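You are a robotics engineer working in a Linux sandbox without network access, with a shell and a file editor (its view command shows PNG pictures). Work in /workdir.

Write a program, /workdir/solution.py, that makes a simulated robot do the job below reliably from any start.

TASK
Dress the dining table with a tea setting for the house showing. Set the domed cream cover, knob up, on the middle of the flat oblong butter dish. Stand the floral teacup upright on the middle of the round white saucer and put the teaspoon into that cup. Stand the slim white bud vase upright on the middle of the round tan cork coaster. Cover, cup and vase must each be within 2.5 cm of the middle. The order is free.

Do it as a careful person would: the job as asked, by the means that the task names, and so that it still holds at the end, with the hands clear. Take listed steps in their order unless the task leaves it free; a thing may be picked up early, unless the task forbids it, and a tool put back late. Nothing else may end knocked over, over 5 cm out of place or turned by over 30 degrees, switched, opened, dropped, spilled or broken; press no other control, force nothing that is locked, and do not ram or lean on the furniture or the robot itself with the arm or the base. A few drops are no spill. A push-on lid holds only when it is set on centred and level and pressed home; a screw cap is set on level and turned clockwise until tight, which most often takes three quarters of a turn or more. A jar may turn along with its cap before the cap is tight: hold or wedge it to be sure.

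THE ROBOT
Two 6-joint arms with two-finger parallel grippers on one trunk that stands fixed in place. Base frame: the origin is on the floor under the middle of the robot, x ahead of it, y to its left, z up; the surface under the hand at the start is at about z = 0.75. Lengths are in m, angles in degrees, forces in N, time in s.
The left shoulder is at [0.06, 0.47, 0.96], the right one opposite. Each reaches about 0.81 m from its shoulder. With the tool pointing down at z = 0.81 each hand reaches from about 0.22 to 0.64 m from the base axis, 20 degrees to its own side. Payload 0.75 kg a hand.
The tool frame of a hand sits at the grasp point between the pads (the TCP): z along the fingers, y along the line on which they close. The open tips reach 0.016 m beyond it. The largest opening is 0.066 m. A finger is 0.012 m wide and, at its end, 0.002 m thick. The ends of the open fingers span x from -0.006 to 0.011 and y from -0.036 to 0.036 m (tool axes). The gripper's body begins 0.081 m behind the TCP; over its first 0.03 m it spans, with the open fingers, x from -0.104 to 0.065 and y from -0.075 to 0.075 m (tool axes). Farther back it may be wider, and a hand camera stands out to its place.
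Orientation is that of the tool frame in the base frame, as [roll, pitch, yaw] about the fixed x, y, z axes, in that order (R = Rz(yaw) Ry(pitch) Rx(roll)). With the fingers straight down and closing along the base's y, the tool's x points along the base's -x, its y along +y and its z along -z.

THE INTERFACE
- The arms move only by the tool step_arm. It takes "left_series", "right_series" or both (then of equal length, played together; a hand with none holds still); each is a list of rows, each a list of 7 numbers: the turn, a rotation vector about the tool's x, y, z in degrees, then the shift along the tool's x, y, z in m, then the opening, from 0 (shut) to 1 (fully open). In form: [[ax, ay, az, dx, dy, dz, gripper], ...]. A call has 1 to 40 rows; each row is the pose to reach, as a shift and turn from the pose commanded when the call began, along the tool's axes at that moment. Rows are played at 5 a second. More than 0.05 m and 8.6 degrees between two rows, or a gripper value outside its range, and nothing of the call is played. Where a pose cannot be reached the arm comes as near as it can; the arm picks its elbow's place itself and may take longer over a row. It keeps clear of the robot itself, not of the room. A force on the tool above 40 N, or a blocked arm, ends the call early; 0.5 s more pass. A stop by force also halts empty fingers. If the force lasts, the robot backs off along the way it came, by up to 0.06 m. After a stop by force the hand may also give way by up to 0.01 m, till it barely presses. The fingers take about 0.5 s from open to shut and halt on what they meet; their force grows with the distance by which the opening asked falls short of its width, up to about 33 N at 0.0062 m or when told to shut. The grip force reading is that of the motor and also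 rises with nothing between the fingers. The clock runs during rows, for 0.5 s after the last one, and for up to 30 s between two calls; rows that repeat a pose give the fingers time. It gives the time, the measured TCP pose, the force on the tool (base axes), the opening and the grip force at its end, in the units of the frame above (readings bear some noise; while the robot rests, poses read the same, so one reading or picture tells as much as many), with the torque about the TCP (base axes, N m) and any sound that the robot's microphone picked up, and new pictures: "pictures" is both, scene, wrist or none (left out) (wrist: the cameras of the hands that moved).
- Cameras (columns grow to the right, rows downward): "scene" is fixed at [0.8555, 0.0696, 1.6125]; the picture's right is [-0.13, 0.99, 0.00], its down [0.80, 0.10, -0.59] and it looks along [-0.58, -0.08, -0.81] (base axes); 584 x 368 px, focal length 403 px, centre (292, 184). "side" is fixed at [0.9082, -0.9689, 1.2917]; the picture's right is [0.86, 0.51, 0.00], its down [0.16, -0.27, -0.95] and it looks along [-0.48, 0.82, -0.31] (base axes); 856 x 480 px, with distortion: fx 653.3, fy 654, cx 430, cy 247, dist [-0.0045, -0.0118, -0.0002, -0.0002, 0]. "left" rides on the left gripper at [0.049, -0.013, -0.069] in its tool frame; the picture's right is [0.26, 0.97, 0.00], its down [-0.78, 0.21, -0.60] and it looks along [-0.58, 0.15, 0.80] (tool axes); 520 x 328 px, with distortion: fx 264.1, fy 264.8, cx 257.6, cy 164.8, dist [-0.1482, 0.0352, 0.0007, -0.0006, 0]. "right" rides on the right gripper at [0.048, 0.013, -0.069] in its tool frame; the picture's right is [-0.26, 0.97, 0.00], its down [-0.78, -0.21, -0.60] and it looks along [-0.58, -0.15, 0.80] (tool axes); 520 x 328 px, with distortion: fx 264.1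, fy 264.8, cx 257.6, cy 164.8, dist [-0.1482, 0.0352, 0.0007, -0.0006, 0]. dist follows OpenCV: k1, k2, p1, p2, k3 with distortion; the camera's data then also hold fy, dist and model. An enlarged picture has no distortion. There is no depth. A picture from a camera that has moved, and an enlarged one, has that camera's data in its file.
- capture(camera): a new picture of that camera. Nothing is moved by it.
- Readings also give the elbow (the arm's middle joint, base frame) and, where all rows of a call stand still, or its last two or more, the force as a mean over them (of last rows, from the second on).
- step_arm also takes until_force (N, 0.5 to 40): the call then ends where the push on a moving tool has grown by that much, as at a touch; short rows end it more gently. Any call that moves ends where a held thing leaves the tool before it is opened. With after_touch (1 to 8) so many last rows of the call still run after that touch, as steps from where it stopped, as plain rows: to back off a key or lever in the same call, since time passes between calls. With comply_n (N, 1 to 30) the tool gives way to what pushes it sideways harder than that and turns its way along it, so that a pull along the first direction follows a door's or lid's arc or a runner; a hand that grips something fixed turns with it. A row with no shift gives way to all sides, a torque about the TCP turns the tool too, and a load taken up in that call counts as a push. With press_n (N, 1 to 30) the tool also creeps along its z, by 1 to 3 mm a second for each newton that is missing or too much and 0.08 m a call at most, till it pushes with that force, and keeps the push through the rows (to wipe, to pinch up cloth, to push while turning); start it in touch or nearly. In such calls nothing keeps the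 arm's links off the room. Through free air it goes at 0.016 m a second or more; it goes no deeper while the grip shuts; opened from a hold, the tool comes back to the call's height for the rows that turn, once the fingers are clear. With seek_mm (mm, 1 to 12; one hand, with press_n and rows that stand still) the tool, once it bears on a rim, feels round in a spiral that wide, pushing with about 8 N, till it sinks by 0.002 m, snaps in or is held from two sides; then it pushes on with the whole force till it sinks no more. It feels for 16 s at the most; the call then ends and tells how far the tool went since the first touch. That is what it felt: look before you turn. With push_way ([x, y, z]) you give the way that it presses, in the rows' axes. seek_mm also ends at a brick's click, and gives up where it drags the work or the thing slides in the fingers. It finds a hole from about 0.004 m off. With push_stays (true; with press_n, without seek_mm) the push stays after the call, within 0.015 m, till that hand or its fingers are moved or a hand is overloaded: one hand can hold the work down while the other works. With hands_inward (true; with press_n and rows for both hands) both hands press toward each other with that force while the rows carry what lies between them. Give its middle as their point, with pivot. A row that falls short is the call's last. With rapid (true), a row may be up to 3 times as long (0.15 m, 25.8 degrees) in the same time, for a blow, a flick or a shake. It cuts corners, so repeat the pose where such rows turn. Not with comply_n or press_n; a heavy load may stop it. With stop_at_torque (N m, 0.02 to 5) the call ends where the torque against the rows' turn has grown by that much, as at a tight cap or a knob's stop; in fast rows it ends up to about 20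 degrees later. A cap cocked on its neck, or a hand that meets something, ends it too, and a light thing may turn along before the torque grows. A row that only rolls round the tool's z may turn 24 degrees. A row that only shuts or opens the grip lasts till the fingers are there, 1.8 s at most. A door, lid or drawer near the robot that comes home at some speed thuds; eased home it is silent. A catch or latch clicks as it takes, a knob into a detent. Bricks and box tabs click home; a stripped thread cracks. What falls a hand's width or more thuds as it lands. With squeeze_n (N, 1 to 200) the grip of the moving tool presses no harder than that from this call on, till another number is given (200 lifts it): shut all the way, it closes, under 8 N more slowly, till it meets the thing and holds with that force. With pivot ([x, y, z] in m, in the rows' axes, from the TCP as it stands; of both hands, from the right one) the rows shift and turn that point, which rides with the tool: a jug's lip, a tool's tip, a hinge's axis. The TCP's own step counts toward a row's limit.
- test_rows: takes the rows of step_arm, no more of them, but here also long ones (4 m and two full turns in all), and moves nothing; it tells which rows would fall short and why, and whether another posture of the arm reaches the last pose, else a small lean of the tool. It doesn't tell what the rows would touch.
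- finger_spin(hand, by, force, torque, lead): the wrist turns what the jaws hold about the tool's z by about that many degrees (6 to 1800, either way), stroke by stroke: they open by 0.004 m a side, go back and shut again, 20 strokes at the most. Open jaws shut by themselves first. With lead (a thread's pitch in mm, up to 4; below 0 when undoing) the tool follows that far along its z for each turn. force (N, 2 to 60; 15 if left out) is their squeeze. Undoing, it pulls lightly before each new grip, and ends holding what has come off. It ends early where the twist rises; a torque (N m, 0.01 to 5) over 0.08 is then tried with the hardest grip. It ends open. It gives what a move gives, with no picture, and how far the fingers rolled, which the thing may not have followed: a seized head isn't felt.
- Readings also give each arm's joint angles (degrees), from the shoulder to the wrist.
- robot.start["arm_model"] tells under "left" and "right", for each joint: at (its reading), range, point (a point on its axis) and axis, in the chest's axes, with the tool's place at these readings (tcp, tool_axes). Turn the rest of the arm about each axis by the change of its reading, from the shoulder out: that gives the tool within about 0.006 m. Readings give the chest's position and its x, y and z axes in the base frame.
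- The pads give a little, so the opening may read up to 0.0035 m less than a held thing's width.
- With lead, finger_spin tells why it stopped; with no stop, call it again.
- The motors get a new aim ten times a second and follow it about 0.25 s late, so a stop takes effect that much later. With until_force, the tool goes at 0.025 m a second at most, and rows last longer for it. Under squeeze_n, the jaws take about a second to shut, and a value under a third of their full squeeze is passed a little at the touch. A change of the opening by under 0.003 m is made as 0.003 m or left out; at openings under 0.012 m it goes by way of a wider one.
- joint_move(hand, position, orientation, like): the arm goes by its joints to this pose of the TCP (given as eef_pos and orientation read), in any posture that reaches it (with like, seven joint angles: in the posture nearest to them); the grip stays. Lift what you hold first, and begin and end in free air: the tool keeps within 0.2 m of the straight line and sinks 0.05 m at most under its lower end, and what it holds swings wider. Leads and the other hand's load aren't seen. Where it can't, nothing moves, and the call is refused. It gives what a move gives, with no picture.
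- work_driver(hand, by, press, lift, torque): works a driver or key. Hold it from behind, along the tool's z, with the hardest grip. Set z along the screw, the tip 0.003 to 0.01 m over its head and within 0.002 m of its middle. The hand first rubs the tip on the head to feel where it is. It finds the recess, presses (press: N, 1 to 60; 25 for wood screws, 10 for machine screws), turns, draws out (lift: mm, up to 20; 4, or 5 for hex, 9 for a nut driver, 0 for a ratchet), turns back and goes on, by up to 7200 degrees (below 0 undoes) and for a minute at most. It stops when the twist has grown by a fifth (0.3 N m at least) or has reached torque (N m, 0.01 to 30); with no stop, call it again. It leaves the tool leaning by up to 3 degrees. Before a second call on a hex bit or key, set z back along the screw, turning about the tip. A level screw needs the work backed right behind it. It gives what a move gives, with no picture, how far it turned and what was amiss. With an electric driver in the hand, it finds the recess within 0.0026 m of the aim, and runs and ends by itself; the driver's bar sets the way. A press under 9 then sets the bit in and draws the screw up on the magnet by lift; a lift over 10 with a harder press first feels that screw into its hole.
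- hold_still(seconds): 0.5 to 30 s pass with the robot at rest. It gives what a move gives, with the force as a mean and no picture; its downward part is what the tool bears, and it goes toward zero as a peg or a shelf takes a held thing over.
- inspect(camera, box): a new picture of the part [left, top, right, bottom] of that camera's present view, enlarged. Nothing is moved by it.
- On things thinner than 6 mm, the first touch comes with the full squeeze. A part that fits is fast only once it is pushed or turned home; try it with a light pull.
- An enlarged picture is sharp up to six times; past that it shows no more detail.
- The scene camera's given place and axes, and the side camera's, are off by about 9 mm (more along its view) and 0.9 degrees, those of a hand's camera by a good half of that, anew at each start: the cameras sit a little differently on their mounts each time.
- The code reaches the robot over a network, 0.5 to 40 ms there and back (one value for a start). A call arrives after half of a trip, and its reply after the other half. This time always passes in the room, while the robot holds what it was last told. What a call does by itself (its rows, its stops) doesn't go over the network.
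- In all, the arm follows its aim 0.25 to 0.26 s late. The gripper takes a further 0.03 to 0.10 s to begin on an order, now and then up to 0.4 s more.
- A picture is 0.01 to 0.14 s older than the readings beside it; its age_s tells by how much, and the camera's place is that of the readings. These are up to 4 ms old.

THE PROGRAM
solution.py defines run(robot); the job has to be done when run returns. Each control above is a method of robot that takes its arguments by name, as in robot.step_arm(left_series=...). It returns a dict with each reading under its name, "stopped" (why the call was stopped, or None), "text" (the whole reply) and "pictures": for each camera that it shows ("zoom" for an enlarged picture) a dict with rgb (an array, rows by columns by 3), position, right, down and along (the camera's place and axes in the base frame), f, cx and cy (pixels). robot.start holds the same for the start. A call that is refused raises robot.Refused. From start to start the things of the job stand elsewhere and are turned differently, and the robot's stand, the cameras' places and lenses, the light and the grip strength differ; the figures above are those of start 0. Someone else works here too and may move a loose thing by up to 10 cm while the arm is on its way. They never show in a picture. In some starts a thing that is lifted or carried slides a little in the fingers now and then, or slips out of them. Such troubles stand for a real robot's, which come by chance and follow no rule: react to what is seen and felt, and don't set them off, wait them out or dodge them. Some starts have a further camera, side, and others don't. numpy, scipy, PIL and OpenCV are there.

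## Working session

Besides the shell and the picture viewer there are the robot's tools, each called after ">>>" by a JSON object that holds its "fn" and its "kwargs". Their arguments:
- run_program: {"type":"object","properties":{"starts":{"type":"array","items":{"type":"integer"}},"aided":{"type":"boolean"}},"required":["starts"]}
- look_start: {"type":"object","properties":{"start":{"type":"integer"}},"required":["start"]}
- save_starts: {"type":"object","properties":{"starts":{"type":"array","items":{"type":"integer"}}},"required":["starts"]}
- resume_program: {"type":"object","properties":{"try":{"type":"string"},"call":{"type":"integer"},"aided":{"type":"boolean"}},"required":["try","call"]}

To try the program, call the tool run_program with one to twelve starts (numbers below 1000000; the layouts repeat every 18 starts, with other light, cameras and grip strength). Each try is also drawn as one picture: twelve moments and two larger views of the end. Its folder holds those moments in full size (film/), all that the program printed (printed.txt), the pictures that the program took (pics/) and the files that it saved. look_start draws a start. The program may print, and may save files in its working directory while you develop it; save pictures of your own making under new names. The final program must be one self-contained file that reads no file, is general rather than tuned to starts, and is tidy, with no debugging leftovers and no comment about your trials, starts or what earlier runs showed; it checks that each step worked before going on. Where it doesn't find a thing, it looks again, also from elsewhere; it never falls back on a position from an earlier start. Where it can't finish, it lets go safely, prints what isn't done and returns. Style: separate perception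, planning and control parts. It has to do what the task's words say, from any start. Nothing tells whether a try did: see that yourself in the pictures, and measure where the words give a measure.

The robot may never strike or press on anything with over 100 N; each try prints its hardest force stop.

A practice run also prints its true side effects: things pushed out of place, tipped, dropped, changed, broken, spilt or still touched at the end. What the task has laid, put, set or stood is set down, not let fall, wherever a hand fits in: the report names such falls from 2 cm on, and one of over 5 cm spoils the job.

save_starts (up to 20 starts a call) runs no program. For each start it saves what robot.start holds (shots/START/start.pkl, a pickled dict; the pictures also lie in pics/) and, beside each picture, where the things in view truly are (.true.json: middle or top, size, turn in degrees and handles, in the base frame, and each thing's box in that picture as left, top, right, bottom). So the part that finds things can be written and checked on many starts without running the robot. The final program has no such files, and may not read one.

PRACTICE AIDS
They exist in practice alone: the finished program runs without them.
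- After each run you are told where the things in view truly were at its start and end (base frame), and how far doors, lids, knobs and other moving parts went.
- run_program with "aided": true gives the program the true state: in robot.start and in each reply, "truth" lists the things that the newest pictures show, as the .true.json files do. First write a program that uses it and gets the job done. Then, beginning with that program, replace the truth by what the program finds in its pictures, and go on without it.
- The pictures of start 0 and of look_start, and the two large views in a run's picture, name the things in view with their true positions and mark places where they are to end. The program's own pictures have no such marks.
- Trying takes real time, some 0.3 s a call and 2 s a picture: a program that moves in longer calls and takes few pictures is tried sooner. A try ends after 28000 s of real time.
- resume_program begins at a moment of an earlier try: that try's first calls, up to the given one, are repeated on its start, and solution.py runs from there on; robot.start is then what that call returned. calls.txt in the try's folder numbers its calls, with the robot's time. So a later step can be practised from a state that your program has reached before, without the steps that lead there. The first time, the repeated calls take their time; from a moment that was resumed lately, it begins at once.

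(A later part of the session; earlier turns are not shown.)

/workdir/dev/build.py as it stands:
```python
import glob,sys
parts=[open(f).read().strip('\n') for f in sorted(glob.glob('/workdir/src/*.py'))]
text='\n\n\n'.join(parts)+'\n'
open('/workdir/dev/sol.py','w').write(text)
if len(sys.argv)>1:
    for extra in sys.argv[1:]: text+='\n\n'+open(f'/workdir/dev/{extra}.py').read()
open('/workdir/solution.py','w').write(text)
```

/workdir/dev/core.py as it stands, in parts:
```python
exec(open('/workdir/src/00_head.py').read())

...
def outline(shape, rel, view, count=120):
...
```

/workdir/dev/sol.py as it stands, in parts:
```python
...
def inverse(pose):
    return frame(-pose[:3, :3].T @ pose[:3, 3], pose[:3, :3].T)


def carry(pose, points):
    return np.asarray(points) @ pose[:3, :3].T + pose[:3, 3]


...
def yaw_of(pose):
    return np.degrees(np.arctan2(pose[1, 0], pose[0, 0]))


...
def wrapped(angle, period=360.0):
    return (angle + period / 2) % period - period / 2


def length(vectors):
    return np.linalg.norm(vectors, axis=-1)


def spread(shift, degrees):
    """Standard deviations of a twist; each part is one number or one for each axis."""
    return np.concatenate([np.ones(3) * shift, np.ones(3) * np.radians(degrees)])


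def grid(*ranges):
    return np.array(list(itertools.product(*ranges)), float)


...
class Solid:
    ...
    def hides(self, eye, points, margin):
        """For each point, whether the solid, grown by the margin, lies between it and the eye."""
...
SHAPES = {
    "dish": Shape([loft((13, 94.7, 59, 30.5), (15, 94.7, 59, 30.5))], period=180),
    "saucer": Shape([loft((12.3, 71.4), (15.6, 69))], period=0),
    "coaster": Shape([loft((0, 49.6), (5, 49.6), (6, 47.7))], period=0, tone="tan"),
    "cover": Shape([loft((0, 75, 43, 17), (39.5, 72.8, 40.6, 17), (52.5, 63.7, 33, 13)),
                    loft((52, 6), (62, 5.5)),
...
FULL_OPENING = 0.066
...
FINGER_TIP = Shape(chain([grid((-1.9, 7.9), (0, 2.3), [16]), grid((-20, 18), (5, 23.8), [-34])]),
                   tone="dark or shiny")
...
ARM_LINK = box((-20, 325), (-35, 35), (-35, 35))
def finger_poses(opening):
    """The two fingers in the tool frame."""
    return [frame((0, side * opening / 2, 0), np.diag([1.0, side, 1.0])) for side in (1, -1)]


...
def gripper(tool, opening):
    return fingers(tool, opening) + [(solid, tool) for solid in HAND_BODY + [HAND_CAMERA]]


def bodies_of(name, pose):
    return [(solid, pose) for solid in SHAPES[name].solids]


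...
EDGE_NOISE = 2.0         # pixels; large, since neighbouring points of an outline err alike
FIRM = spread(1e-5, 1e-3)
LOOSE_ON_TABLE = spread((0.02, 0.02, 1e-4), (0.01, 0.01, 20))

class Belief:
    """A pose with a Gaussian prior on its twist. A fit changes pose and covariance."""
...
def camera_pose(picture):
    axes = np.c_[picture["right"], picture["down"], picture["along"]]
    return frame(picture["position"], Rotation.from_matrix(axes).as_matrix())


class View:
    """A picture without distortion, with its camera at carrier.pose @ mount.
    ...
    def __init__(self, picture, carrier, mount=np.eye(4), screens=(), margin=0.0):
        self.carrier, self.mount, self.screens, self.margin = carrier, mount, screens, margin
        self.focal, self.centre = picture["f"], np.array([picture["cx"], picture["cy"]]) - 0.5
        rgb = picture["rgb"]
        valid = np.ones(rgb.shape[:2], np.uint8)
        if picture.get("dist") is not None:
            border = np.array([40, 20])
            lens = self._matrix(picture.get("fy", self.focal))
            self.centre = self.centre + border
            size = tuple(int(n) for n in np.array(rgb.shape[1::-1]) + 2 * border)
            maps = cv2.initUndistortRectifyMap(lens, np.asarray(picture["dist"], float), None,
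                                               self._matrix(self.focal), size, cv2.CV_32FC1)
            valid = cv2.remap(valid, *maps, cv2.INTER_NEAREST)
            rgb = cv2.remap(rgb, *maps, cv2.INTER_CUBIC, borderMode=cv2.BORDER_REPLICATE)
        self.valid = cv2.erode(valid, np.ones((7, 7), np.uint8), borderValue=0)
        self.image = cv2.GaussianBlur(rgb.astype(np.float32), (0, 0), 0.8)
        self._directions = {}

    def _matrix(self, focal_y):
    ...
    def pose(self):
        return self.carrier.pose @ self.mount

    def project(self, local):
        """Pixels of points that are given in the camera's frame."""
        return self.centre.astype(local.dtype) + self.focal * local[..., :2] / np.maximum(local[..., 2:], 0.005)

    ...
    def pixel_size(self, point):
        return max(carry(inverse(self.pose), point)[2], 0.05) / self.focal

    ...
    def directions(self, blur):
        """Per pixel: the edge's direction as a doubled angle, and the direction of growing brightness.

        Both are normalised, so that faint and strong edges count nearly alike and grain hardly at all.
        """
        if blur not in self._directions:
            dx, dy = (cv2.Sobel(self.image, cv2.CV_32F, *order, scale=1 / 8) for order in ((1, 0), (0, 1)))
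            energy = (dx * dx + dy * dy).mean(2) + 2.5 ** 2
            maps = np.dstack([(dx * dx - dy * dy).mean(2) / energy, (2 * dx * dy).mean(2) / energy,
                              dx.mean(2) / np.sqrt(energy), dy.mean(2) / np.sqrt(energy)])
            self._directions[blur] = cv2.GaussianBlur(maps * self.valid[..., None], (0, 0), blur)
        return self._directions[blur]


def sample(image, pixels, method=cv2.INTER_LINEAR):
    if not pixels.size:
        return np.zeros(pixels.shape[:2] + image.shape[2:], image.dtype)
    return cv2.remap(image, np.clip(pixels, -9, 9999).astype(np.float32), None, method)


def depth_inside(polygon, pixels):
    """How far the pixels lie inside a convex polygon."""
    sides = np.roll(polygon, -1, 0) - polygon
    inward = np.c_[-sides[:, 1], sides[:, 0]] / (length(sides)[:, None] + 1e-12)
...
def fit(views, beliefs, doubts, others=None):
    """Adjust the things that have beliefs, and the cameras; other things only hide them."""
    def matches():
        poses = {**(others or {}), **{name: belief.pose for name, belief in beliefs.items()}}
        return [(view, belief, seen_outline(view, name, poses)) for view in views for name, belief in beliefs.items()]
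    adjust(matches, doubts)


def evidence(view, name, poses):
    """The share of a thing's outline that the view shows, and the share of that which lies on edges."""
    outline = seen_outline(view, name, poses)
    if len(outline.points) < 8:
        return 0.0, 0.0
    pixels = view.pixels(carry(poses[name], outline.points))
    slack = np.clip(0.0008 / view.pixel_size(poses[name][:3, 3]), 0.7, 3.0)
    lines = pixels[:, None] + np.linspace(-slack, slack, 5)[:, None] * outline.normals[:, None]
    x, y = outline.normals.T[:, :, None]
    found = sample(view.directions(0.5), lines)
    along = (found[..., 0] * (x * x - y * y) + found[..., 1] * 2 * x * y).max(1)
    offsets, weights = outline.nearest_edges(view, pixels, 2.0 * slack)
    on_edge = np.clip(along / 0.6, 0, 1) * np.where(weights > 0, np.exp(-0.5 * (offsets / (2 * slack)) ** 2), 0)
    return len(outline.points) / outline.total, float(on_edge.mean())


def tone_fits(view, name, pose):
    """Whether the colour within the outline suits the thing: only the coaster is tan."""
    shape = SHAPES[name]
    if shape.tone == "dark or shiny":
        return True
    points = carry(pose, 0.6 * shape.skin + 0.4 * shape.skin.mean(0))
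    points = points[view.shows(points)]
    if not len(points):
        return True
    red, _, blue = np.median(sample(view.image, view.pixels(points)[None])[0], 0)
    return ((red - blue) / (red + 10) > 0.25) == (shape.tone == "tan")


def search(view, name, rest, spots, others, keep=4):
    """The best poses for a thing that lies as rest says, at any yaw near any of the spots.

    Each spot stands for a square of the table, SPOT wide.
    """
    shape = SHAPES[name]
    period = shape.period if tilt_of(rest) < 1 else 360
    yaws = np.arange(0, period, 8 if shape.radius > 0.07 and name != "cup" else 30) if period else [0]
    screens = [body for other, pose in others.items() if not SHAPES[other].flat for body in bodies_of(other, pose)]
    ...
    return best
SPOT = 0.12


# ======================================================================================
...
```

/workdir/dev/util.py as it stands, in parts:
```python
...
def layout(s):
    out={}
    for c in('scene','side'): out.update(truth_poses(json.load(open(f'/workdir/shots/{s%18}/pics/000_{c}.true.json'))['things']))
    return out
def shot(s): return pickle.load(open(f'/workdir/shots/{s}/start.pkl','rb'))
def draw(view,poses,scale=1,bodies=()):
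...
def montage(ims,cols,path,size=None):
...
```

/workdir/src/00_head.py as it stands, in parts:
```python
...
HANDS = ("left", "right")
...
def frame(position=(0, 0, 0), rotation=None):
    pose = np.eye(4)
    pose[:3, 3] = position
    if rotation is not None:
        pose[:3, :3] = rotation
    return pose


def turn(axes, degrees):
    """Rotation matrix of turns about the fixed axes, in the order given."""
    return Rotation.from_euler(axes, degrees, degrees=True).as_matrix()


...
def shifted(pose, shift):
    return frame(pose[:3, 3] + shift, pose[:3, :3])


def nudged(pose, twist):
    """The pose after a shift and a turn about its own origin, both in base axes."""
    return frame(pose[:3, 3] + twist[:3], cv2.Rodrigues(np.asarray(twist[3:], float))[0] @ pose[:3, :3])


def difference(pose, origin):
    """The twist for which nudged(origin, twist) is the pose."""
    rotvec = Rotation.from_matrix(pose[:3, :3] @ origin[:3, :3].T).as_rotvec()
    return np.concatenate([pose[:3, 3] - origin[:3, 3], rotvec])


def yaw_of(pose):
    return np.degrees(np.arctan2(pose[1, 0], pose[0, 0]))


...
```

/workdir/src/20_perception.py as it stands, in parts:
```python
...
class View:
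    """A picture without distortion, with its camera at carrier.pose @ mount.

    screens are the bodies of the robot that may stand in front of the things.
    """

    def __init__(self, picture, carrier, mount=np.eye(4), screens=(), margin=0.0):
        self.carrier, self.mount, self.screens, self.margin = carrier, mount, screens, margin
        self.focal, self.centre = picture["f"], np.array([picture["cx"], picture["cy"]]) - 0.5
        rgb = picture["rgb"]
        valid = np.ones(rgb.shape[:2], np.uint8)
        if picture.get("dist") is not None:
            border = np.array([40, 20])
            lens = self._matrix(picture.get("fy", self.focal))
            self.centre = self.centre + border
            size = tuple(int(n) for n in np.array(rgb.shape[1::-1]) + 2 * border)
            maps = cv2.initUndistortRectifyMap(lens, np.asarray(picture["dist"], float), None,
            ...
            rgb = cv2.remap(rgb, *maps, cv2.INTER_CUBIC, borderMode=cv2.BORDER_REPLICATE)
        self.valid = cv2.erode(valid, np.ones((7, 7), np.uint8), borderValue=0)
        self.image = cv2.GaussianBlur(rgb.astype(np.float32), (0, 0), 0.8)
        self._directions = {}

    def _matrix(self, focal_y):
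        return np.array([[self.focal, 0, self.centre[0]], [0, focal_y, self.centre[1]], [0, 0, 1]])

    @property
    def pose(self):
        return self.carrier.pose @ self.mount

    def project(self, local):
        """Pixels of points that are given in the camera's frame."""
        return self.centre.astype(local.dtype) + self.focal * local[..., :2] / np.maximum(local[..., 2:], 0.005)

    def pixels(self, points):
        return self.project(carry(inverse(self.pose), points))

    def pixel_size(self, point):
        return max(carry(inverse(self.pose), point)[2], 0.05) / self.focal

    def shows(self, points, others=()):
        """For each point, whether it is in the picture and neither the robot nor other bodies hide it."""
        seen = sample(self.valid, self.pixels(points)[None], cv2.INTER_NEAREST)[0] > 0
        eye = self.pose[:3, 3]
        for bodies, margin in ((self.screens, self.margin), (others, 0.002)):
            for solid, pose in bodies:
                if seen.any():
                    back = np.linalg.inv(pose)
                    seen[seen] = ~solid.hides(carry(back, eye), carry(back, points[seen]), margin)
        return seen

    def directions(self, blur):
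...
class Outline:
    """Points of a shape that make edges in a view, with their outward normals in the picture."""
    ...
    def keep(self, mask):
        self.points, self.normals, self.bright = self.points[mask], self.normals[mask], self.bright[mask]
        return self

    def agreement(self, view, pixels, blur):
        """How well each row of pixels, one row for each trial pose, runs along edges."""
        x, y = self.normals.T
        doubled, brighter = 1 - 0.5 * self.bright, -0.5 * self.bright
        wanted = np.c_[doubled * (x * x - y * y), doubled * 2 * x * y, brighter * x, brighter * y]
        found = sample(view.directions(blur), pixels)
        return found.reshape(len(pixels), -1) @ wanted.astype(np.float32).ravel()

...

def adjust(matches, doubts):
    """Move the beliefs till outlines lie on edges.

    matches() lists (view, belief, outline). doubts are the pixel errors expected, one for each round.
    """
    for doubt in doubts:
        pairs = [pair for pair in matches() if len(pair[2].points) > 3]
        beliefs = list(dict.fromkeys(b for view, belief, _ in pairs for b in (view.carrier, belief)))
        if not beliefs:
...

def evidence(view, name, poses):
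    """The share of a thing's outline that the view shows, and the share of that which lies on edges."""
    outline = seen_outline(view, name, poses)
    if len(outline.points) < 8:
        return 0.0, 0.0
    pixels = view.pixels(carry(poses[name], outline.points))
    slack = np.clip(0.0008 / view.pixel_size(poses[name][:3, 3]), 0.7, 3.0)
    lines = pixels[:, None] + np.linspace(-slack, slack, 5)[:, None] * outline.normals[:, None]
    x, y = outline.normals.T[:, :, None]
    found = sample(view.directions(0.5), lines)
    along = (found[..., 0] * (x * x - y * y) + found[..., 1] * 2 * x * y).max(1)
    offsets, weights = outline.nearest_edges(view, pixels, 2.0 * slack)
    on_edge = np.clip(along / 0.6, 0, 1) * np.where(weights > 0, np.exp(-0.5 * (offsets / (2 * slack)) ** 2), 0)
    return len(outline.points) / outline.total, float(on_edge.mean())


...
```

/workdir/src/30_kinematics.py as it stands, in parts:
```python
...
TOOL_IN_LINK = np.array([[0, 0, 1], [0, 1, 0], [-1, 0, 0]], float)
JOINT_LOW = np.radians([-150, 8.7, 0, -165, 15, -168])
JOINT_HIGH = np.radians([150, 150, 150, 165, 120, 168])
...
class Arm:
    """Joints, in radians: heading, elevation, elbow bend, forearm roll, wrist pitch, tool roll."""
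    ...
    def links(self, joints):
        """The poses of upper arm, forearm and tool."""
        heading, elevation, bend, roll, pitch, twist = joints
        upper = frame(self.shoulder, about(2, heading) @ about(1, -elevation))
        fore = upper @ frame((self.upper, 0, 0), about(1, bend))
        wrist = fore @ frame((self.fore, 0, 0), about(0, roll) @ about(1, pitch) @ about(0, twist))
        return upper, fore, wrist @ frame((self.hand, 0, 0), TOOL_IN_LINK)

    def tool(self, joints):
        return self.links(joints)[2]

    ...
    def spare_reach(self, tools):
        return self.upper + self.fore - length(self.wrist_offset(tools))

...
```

```bash
cd /workdir && export OMP_NUM_THREADS=1 && python3 - <<'E'
import re
p='src/20_perception.py'; t=open(p).read()
t=t.replace("\nSPOT = 0.12\n","\n").replace("SPOT = 0.12","")
t=t.replace("FIRM = spread(1e-5, 1e-3)\n","SPOT = 0.12              # the side of a square of the table that is searched in one go\nFIRM = spread(1e-5, 1e-3)\n")
t=t.replace("> 0.25) == (shape.tone","> 0.155) == (shape.tone")
t=t.replace("        self._directions = {}\n","        self._directions, self._contrasts = {}, {}\n")
t=t.replace('''        return self._directions[blur]

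''','''        return self._directions[blur]

    def contrast(self, pixel_size):
        """Per pixel, from 0 to 1: how far its colour stands out from that of the few centimetres around it."""
        window = int(np.clip(0.003 / pixel_size, 1, 8)) * 16 + 1
        if window not in self._contrasts:
            ground = cv2.medianBlur(np.clip(self.image, 0, 255).astype(np.uint8), window).astype(np.float32)
            gap = (length(self.image - ground) / (length(ground) + 100)) ** 2
            self._contrasts[window] = cv2.GaussianBlur(gap / (gap + 0.1 ** 2) * self.valid, (0, 0), 0.7)
        return self._contrasts[window]

''')
t=t.replace('''def search(view''','''def standing_out(view, name, pose, shifts):
    """For each shift of a slender thing, how much more it stands out from the table than its surroundings do."""
    spine = SHAPES[name].skin[::4] * (1, 0.6, 1)
    sides = np.vstack([spine + (0, side * 0.022, 0) for side in (-1, 1)] + [spine[:, :] * (0.1, 1, 1) + (side * 0.088, 0, 0) for side in (-1, 1)][:0])
    contrast, to_camera = view.contrast(view.pixel_size(pose[:3, 3])), inverse(view.pose)
    moves = (shifts @ to_camera[:3, :3].T).astype(np.float32)[:, None]
    inside, outside = (sample(contrast, view.project(carry(to_camera @ pose, points).astype(np.float32) + moves)).mean(1)
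                       for points in (spine, sides))
    return inside - outside


def search(view''')
t=t.replace('''/ outline.total
                trials''','''/ outline.total
                if shape.tone == "dark or shiny":
                    scores = scores + 2 * standing_out(view, name, pose, shifts)
                trials''')
open(p,'w').write(t.rstrip()+'\n')
E
python3 dev/build.py; cat > dev/t_spoon.py <<'E'
from util import *
for s in range(int(sys.argv[1]),int(sys.argv[2])):
    st=shot(s); tr=layout(s); p=st['pictures']['scene']; cam=Belief(camera_pose(p),spread(0.012,1)); v=View(p,cam)
    oth={n:T for n,T in tr.items() if n!='spoon'}
    fit([v],{n:Belief(T,FIRM) for n,T in oth.items()},[6,5,4,3,2,1.5,1,1]); v.carrier=Belief(cam.pose,FIRM)
    spots=grid(np.arange(0.26,0.8,SPOT),np.arange(-0.48,0.55,SPOT)); t=time.time(); line=f'{s:2d}'; name='spoon'
    for T in search(v,name,np.eye(4),spots,oth,5):
        so=standing_out(v,name,T,np.zeros((1,3)))[0]
        b=Belief(T,LOOSE_ON_TABLE); fit([v],{name:b},[2,2,1.5,1,1]); sh,e=evidence(v,name,{name:b.pose})
        ok=length(b.pose[:2,3]-tr[name][:2,3])<0.012 and abs(wrapped(yaw_of(b.pose)-yaw_of(tr[name])))<8
        near=length(b.pose[:2,3]-tr[name][:2,3])<0.1
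        line+=f" {'OK' if ok else 'nr' if near else '--'} {so:.2f}/{e:.2f}"
    print(line,f'{time.time()-t:.0f}s',flush=True)
E
cd dev; (python3 t_spoon.py 0 10 > /tmp/o1 &  python3 t_spoon.py 10 20 > /tmp/o2; wait); cat /tmp/o1 /tmp/o2; python3 -c "
from sol import *; print(len(SHAPES['spoon'].skin), {n:len(s.skin) for n,s in SHAPES.items()})"
```

```text
 0 nr 0.68/0.62 OK 0.62/0.68 -- 0.58/0.58 nr 0.64/0.45 -- 0.58/0.36 5s
 1 -- 0.75/0.66 -- 0.72/0.65 -- 0.69/0.65 nr 0.65/0.62 -- 0.60/0.73 6s
 2 OK 0.57/0.66 -- 0.50/0.45 -- 0.48/0.53 -- 0.51/0.41 -- 0.41/0.55 5s
 3 -- 0.77/0.57 -- 0.70/0.58 OK 0.75/0.75 -- 0.66/0.61 -- 0.63/0.63 7s
 4 nr 0.60/0.53 -- 0.53/0.35 -- 0.43/0.52 -- 0.58/0.36 OK 0.47/0.80 7s
 5 -- 0.64/0.46 -- 0.60/0.43 -- 0.57/0.47 -- 0.54/0.42 -- 0.59/0.39 6s
 6 -- 0.71/0.47 -- 0.60/0.53 -- 0.49/0.53 -- 0.56/0.48 -- 0.49/0.61 6s
 7 -- 0.72/0.56 -- 0.64/0.40 OK 0.60/0.75 -- 0.50/0.50 nr 0.66/0.43 6s
 8 OK 0.68/0.80 -- 0.68/0.47 -- 0.65/0.45 -- 0.65/0.46 -- 0.60/0.47 5s
 9 -- 0.79/0.52 -- 0.64/0.45 -- 0.63/0.42 -- 0.49/0.49 -- 0.48/0.50 6s
10 -- 0.66/0.47 -- 0.61/0.51 -- 0.57/0.45 -- 0.57/0.49 OK 0.60/0.73 6s
11 -- 0.69/0.48 -- 0.69/0.58 -- 0.68/0.64 -- 0.63/0.72 -- 0.71/0.45 5s
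12 OK 0.65/0.81 -- 0.45/0.56 nr 0.55/0.46 -- 0.41/0.60 nr 0.48/0.35 4s
13 -- 0.78/0.53 -- 0.73/0.54 -- 0.72/0.55 -- 0.64/0.50 -- 0.66/0.57 5s
14 -- 0.80/0.53 -- 0.70/0.51 -- 0.75/0.54 -- 0.58/0.67 -- 0.56/0.31 5s
15 OK 0.71/0.83 -- 0.56/0.48 -- 0.53/0.47 -- 0.64/0.40 -- 0.50/0.55 7s
16 nr 0.67/0.65 nr 0.58/0.51 -- 0.55/0.41 OK 0.55/0.49 -- 0.56/0.47 6s
17 -- 0.65/0.46 -- 0.57/0.48 -- 0.58/0.55 -- 0.53/0.51 -- 0.60/0.28 4s
18 nr 0.63/0.50 OK 0.55/0.80 nr 0.62/0.54 nr 0.52/0.46 -- 0.43/0.54 5s
19 -- 0.77/0.55 -- 0.64/0.57 OK 0.59/0.90 -- 0.59/0.51 -- 0.56/0.38 6s
84 {'dish': 256, 'saucer': 360, 'coaster': 366, 'cover': 659, 'vase': 619, 'cup': 611, 'spoon': 84}
```

```bash
cd /workdir/dev && export OMP_NUM_THREADS=1 && cat > t_spoon2.py <<'E'
from util import *
ims=[]
for s in (1,5,6,11,13,14):
    st=shot(s); tr=layout(s); p=st['pictures']['scene']; cam=Belief(camera_pose(p),spread(0.012,1)); v=View(p,cam)
    oth={n:T for n,T in tr.items() if n!='spoon'}
    fit([v],{n:Belief(T,FIRM) for n,T in oth.items()},[6,5,4,3,2,1.5,1,1]); v.carrier=Belief(cam.pose,FIRM)
    spots=grid(np.arange(0.26,0.8,SPOT),np.arange(-0.48,0.55,SPOT)); name='spoon'
    C=search(v,name,np.eye(4),spots,oth,5)
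    ims.append(draw(v,{},1,[b for T in C for b in bodies_of(name,T)]))
    ims.append((np.dstack([v.contrast(0.0024)]*3)*255).astype(np.uint8))
montage(ims,4,'/tmp/a.png',(480,302))
E
python3 t_spoon2.py
```

```text
(no output)
```

View /tmp/a.png

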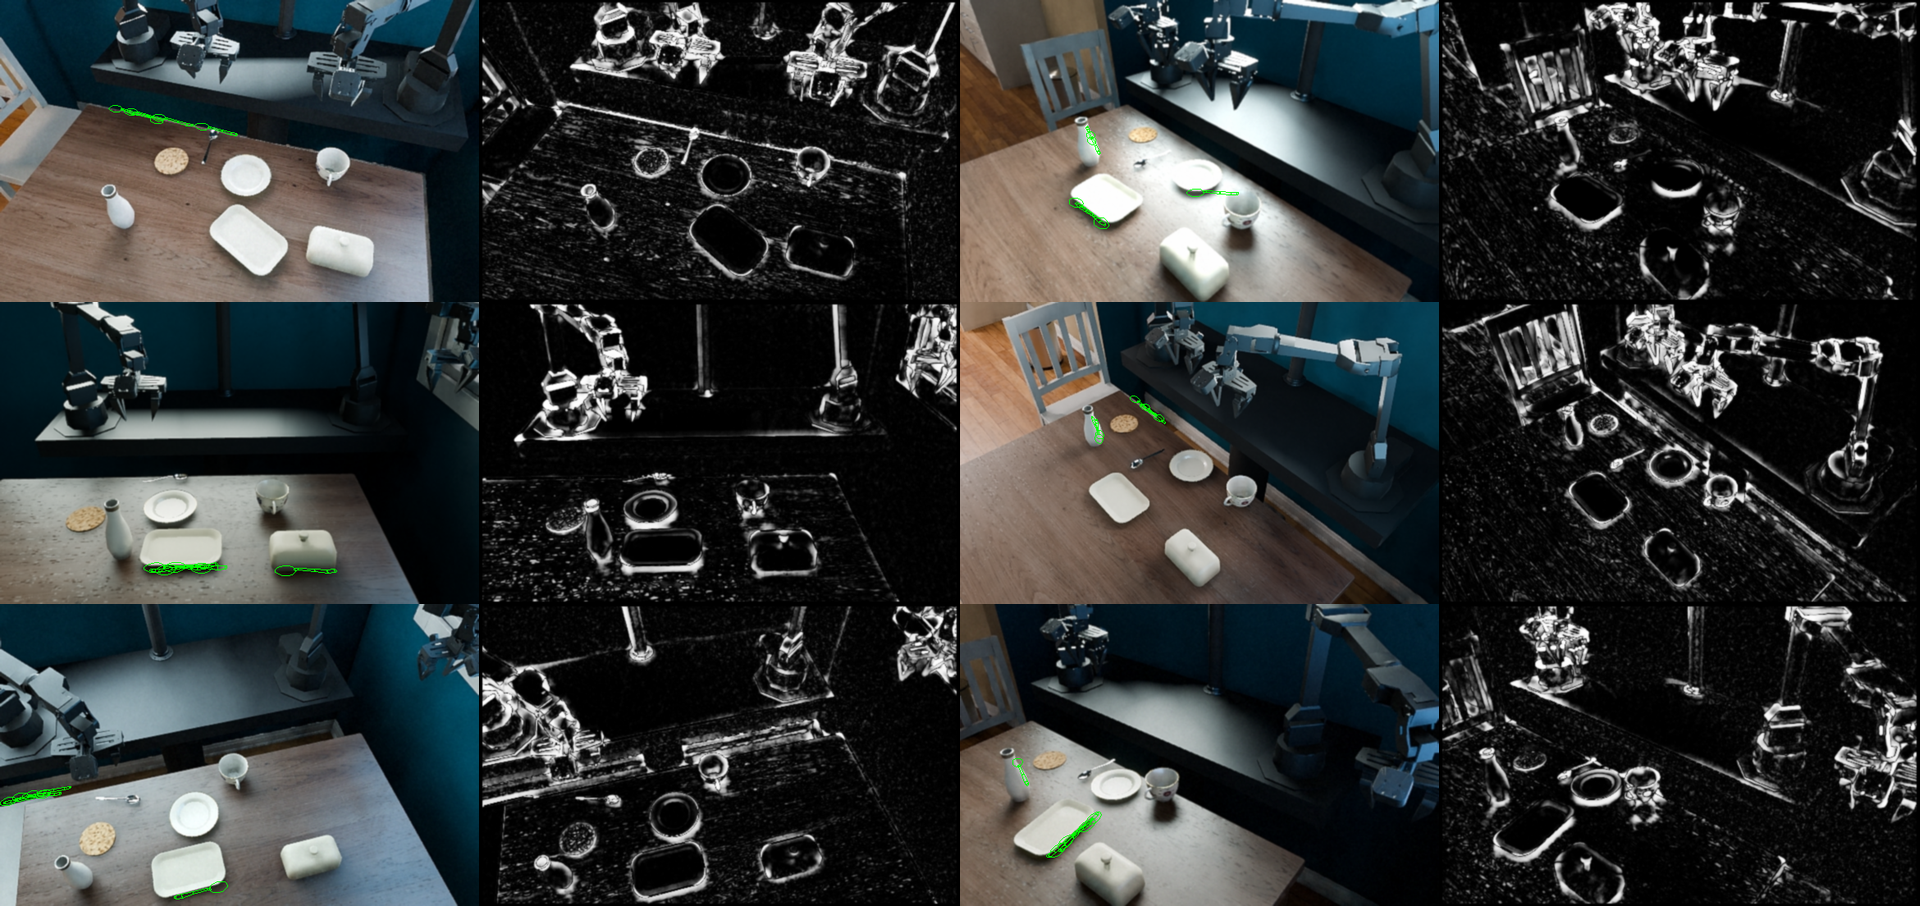

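```bash
cd /workdir && export OMP_NUM_THREADS=1 && python3 - <<'E'
p='src/20_perception.py'; t=open(p).read()
t=t.replace('''    screens are the bodies of the robot that may stand in front of the things.
    """

    def __init__(self, picture, carrier, mount=np.eye(4), screens=(), margin=0.0):
        self.carrier, self.mount, self.screens, self.margin = carrier, mount, screens, margin
''','''    Its screens may stand in front of the things. Each is a solid, its pose on the carrier and a margin.
    """

    def __init__(self, picture, carrier, mount=np.eye(4)):
        self.carrier, self.mount, self.screens = carrier, mount, []
''')
t=t.replace('''    @property
    def pose(self):
        return self.carrier.pose @ self.mount
''','''    @property
    def pose(self):
        return self.carrier.pose @ self.mount

    def screened(self, bodies, margin):
        self.screens = self.screens + [(solid, inverse(self.carrier.pose) @ pose, margin) for solid, pose in bodies]
        return self
''')
t=t.replace('''        eye = self.pose[:3, 3]
        for bodies, margin in ((self.screens, self.margin), (others, 0.002)):
            for solid, pose in bodies:
                if seen.any():
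                    back = np.linalg.inv(pose)
                    seen[seen] = ~solid.hides(carry(back, eye), carry(back, points[seen]), margin)
        return seen
''','''        screens = [(solid, self.carrier.pose @ pose, margin) for solid, pose, margin in self.screens]
        eye = self.pose[:3, 3]
        for solid, pose, margin in screens + [(solid, pose, 0.002) for solid, pose in others]:
            if seen.any():
                back = inverse(pose)
                seen[seen] = ~solid.hides(carry(back, eye), carry(back, points[seen]), margin)
        return seen
''')
t=t.replace('''def adjust(matches, doubts):''','''def leap(belief, matches, blurs):
    """Move a belief to the best of many poses drawn from it, where it is too far off to be adjusted."""
    random, covariance = np.random.default_rng(0), 2 * belief.covariance
    for blur in blurs:
        twists = random.multivariate_normal(np.zeros(6), covariance, 2000)
        twists[0] = 0
        poses = np.tile(belief.pose, (len(twists), 1, 1))
        poses[:, :3, :3] = Rotation.from_rotvec(twists[:, 3:]).as_matrix() @ belief.pose[:3, :3]
        poses[:, :3, 3] += twists[:, :3]
        strays = twists + difference(belief.pose, belief.prior)
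        scores = -0.1 * np.sum(strays @ belief.weight * strays, 1)
        for view, owner, outline in matches():
            if owner is belief:
                local = inverse(view.pose) @ poses
            else:
                local = inverse(view.mount) @ np.linalg.inv(poses) @ owner.pose
            points = outline.points @ local[:, :3, :3].swapaxes(1, 2) + local[:, None, :3, 3]
            scores += outline.agreement(view, view.project(points), blur) if len(outline.points) else 0
        best = np.argsort(-scores)[:30]
        belief.pose, covariance = poses[best[0]], np.cov(twists[best].T) + 0.02 * covariance


def adjust(matches, doubts):''')
t=t.replace('''def evidence(view''','''def true_mount(picture, mount, opening):
    """Where a hand camera truly sits, from the fingers in its picture."""
    belief = Belief(mount, spread(0.005, 0.25))
    view, tips = View(picture, belief), [Belief(pose, FIRM) for pose in finger_poses(opening)]

    def matches():
        outlines = [Outline(FINGER_TIP, tip.pose, view) for tip in tips]
        return [(view, tip, outline.keep(outline.points[:, 2] > -0.028)) for tip, outline in zip(tips, outlines)]
    leap(belief, matches, (4, 2.5, 1.5))
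    adjust(matches, (3, 3, 2, 2, 1.5, 1.5, 1))
    return belief.pose


def evidence(view''')
open(p,'w').write(t)
E
cat > src/40_control.py <<'E'
# ======================================================================================
# Control
# ======================================================================================

FRICTION = np.radians([0.12, 0.85, 0.35, 0.15, 0.3, 0.15])   # the lead that keeps each joint moving
ROW_SHIFT, ROW_TURN = 0.028, np.radians(6.0)                 # the most that a row moves at full pace
SQUEEZE = 30


class Setback(Exception):
    """A step did not go as planned."""


class Hand:
    """One arm with its gripper and camera.

    Its true pose is that of the joint readings plus errors: six joint offsets and a twist for the rest.
    A Kalman filter learns them from the pictures.
    """

    def __init__(self, robot, side):
        self.robot, self.side, self.arm = robot, side, Arm(robot.start, side)
        self.errors = np.zeros(12)
        self.covariance = np.diag(np.r_[np.radians([2, 2, 3, 3, 3, 4]), spread((0.008, 0.008, 0.004), 0.5)] ** 2)
        self.sag, self.friction = np.zeros(6), FRICTION.copy()
        self.opening, self.held, self.grip = FULL_OPENING, None, None
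        self._read(robot.start)
        self.command = self.arm.tool(self.joints)
        picture = robot.start["pictures"].get(side) or robot.capture(camera=side)["pictures"][side]
        self.mount = true_mount(picture, inverse(self.command) @ camera_pose(picture), self.width)

    def _read(self, reply):
        reading = frame(reply[self.side + "_eef_pos"], turn("xyz", reply[self.side + "_orientation"]))
        self.joints, self.width = self.arm.joints(reading), reply[self.side + "_gripper_width"]

    # ---- where it truly is

    def pose_at(self, joints):
        return nudged(self.arm.tool(joints + self.errors[:6]), self.errors[6:])

    @property
    def pose(self):
        return self.pose_at(self.joints)

    def joints_for(self, poses):
        """The joint readings at which the tool truly is at these poses, and whether it can get there."""
        tools = np.array(poses)
        tools[..., :3, 3] -= self.errors[6:9]
        tools[..., :3, :3] = cv2.Rodrigues(-self.errors[9:])[0] @ tools[..., :3, :3]
        joints = self.arm.joints(tools) - self.errors[:6]
        within = (joints > JOINT_LOW).all(-1) & (joints < JOINT_HIGH).all(-1)
        return joints, within & (self.arm.spare_reach(tools) > 0.001)

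    def bodies(self):
        upper, fore, _ = self.arm.links(self.joints + self.errors[:6])
        return gripper(self.pose, self.width) + [(ARM_LINK, upper), (ARM_LINK, fore)]

    def _sensitivity(self):
        columns = [difference(self.pose_at(self.joints + step), self.pose) / 1e-4 for step in 1e-4 * np.eye(6)]
        return np.c_[np.transpose(columns), np.eye(6)]

    def belief(self):
        sensitivity = self._sensitivity()
        return Belief(self.pose, sensitivity @ self.covariance @ sensitivity.T)

    def learn(self, belief):
        """Take over what a fit has made of this hand's belief."""
        gain = self.covariance @ self._sensitivity().T @ belief.weight
        self.errors += gain @ difference(belief.pose, belief.prior)
        self.errors[6:] += difference(belief.pose, self.pose)
        self.covariance -= gain @ (np.linalg.inv(belief.weight) - belief.covariance) @ gain.T
        self.forget(0.1)

    def forget(self, amount):
        """The errors change with posture and load; an amount of 1 stands for a long move."""
        self.covariance[6:, 6:] += amount * np.diag(spread(0.003, 0.8) ** 2)

    # ---- moves

    def _play(self, aims, **options):
        """Command the joint values, one row each."""
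        for first in range(0, len(aims), 40):
            tools = [self.arm.tool(aim) for aim in aims[first:first + 40]]
            steps = [inverse(self.command) @ tool for tool in tools]
            rows = [[*Rotation.from_matrix(step[:3, :3]).as_rotvec(degrees=True), *step[:3, 3],
                     self.opening / FULL_OPENING] for step in steps]
            reply = self.robot.step_arm(**{self.side + "_series": np.array(rows).tolist()}, **options)
            self._read(reply)
            self.command = self.arm.tool(self.joints + self.sag) if reply["stopped"] else tools[-1]
            if reply["stopped"]:
                raise Setback(f"the {self.side} arm stopped: {reply['stopped']}")

    def _follow(self, path, pace, touching=False):
        """Ease along a path of joint readings, leading each joint by its friction, and learn how it lags."""
        path = np.vstack([self.joints, path])
        tools = [self.arm.tool(joints) for joints in path]
        steps = np.array([difference(after, before) for before, after in zip(tools, tools[1:])])
        effort = np.cumsum(np.r_[0, np.maximum(length(steps[:, :3]) / ROW_SHIFT, length(steps[:, 3:]) / ROW_TURN)])
        time = np.linspace(0, 1, int(1.3 * effort[-1] / pace) + 3)
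        eased = effort[-1] * (time - 0.3 * np.sin(2 * np.pi * time) / (2 * np.pi))
        course = np.transpose([np.interp(eased, effort, values) for values in path.T])
        aims, way = [], np.zeros(6)
        for before, after in zip(course, course[1:]):
            way = np.clip(way + np.clip((after - before) / np.radians(0.15), -1, 1), -1, 1)
            aims.append(after + self.sag + self.friction * way)
        aims += [aims[-1], course[-1] + self.sag]
        self._play(np.maximum(aims, JOINT_LOW - np.radians([5, 0, 5, 5, 5, 5])))
        self.forget(effort[-1] / 15)
        if not touching:
            lag = np.clip(course[-1] - self.joints, -0.03, 0.03)
            self.sag = np.clip(self.sag + 0.65 * lag, -0.1, 0.1)
            self.friction = np.clip(self.friction + 0.2 * lag * way, 0.5 * FRICTION, 2 * FRICTION)

    def swing(self, pose):
        """Go to the pose by the joints' shortest way."""
        joints = np.clip(self.joints_for(pose)[0], JOINT_LOW, JOINT_HIGH)
        self._follow(np.linspace(self.joints, joints, 20)[1:], 1.0)

    def go(self, poses, pace, touching=False):
        joints, within = self.joints_for(poses)
        if not within[-1] or abs(np.diff(joints, axis=0)).max(initial=0) > 1:
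            raise Setback(f"the {self.side} arm cannot follow its path")
        self._follow(np.clip(joints, JOINT_LOW, JOINT_HIGH), pace, touching)

    def reach(self, pose, pace=0.5, tolerance=0.0012):
        """Go straight to the pose, and correct till the hand is there."""
        for _ in range(5):
            miss = difference(pose, self.pose)
            if length(miss[:3]) < tolerance and length(miss[3:]) < 10 * tolerance:
                return
            self.go(line(self.pose, pose), pace)

    def open(self, opening):
        self.opening, self.held = opening, None
        self._play([self.joints + self.sag] * 3)

    def shut(self):
        self.opening = 0.0
        self._play([self.joints + self.sag] * 7, squeeze_n=SQUEEZE)
E
python3 - <<'E'
p='/workdir/src/00_head.py'; t=open(p).read()
t=t.replace('''def yaw_of(pose):''','''def line(start, end, extra_turns=0):
    """Poses along the straight way after start up to end; what is upright at both stays upright."""
    spin = np.radians(yaw_of(end @ inverse(start))) + 2 * np.pi * extra_turns
    rest = difference(nudged(end, [0, 0, 0, 0, 0, -spin]), start)
    count = int(max(length(rest[:3]) / 0.015, (length(rest[3:]) + abs(spin)) / 0.1)) + 1
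    return [nudged(nudged(start, share * rest), [0, 0, 0, 0, 0, share * spin])
            for share in np.arange(1, count + 1) / count]


def yaw_of(pose):''')
t=t.replace('''def grid(''','''

def grid(''') if False else t
open(p,'w').write(t)
p='/workdir/src/30_kinematics.py'; t=open(p).read()
t=t.replace("[-150, 8.7, 0, -165, 15, -168]","[-150, 9, 8, -165, 12, -168]")
open(p,'w').write(t)
E
cat > dev/x_collect.py <<'E'
def run(robot):
    import pickle
    np.set_printoptions(suppress=True,precision=1,linewidth=200)
    hands={s:Hand(robot,s) for s in HANDS}; out={'start':robot.start}
    for s,sign in (('left',1),('right',-1)):
        h=hands[s]; T=frame((0.30,sign*0.46,1.08),turn('yz',(175,-sign*60)))
        h.swing(T); e=[length(difference(T,h.pose)[:3])*1e3]
        for d in ((0,0,-0.05),(0,0,-0.052),(0.003,0,-0.05),(0,0,0)):
            G=shifted(T,d); h.go(line(h.pose,G),0.5); e.append(length(difference(G,h.pose)[:3])*1e3)
        print(s,np.array(e))
    out['joints']={s:hands[s].joints for s in HANDS}; out['mount']={s:hands[s].mount for s in HANDS}
    tr={}
    for c in ('scene','left','right'):
        r=robot.capture(camera=c); out[c]=r['pictures'][c]
    for o in robot.start['truth']: tr[o['name']]=o
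    out['truth']=tr
    P=np.array(tr['teaspoon']['centre'])
    v=View(out['scene'],Belief(camera_pose(out['scene']),FIRM)); u=v.pixels(P); r=0.13/v.pixel_size(P)
    out['zoom']=robot.inspect(camera='scene',box=[int(max(0,u[0]-r)),int(max(0,u[1]-r*.63)),int(min(584,u[0]+r)),int(min(368,u[1]+r*.63))])['pictures']['zoom']
    out['zoomr']=robot.inspect(camera='right',box=[150,20,370,160])['pictures']['zoom']
    pickle.dump(out,open('park.pkl','wb'))
E
python3 dev/build.py x_collect && cd dev && python3 - <<'E'
from util import *
class R: pass
p,X=pickle.load(open('finger.pkl','rb'))
np.set_printoptions(suppress=True,precision=1,linewidth=200)
t=time.time()
for s in range(0,20):
    r=R(); r.start=shot(s); print(s,*[difference(Hand(r,h).mount,X[(s,h)])*[1e3,1e3,1e3,57,57,57] for h in HANDS])
print(time.time()-t)
E
```

```text
0 [-0.3 -0.4 -0.3 -0.1  0.2 -0.2] [ 0.  -0.3 -0.3 -0.2  0.  -0.1]
1 [ 0.   0.  -0.2  0.   0.   0. ] [-1.8 -2.6  6.5  0.5 -0.3 -0.6]
2 [ 0.1 -0.1 -0.2  0.  -0.1 -0. ] [-0.  -0.1 -0.3  0.   0.1 -0.1]
3 [ 0.1  0.2 -0.2  0.1 -0.   0. ] [-0.   0.1 -0.3 -0.   0.   0. ]
4 [ 0.1 -0.  -0.3  0.  -0.  -0. ] [ 0.2  0.  -0.1  0.1 -0.1 -0.1]
5 [-0.1  0.  -0.1  0.1  0.1 -0. ] [-0.2  0.1 -0.1  0.1  0.1  0. ]
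6 [-0.   0.3 -0.3  0.1  0.1  0.1] [-0.1  0.1 -0.2  0.   0.1  0. ]
7 [-0.1 -0.  -0.2 -0.   0.1  0. ] [-0.   0.1 -0.1  0.1 -0.   0. ]
8 [ 0.1 -0.  -0.3  0.1 -0.  -0. ] [-0.1  0.  -0.3  0.1  0.2 -0. ]
9 [ 0.  -0.1 -0.2 -0.   0.  -0. ] [ 0.1  0.  -0.2  0.  -0.   0. ]
10 [-0.   0.1 -0.1  0.1  0.   0. ] [-0.1  0.1 -0.   0.   0.   0. ]
11 [-0.   0.  -0.3 -0.   0.1  0. ] [ 0.1 -0.2 -0.2 -0.1 -0.  -0.1]
12 [-0.   0.1 -0.4  0.   0.1  0.1] [ 0.1  0.1 -0.2  0.  -0.1  0. ]
13 [ 0.3  0.1 -0.2  0.  -0.2  0.1] [ 0.   0.  -0.4  0.   0.1 -0. ]
14 [-0.1  0.1 -0.1  0.   0.1  0. ] [-0.1 -0.  -0.2 -0.   0.1  0. ]
15 [-0.1  0.1 -0.1  0.   0.1 -0. ] [-0.1 -0.2 -0.2 -0.1  0.1 -0.1]
16 [ 0.1  0.  -0.4  0.   0.   0. ] [-0.  -0.  -0.6 -0.   0.1 -0. ]
17 [ 0.2  0.2 -0.2  0.1 -0.1  0.1] [ 0.   0.3 -0.2  0.1 -0.   0.1]
18 [-0.  -0.1 -0.2 -0.1  0.   0. ] [-0.1  0.2 -0.6  0.1  0.2  0. ]Traceback (most recent call last):
  File "<stdin>", line 7, in <module>
KeyError: (19, 'left')
```

```bash
cd /workdir/dev && export OMP_NUM_THREADS=1 && python3 - <<'E'
from util import *
class R: pass
p,X=pickle.load(open('finger.pkl','rb'))
r=R(); r.start=shot(1); h=Hand(r,'right'); ims=[]
for M in (h.mount,X[(1,'right')]):
    v=View(r.start['pictures']['right'],Belief(M,FIRM)); v.image=255*(np.clip(v.image,0,255)/255)**0.6
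    ims.append(draw(v,{},2,[(FINGER_TIP.solids[0],T) for T in finger_poses(0.066)]))
montage(ims,2,'/tmp/a.png',(900,560))
E
```

```text
(no output)
```

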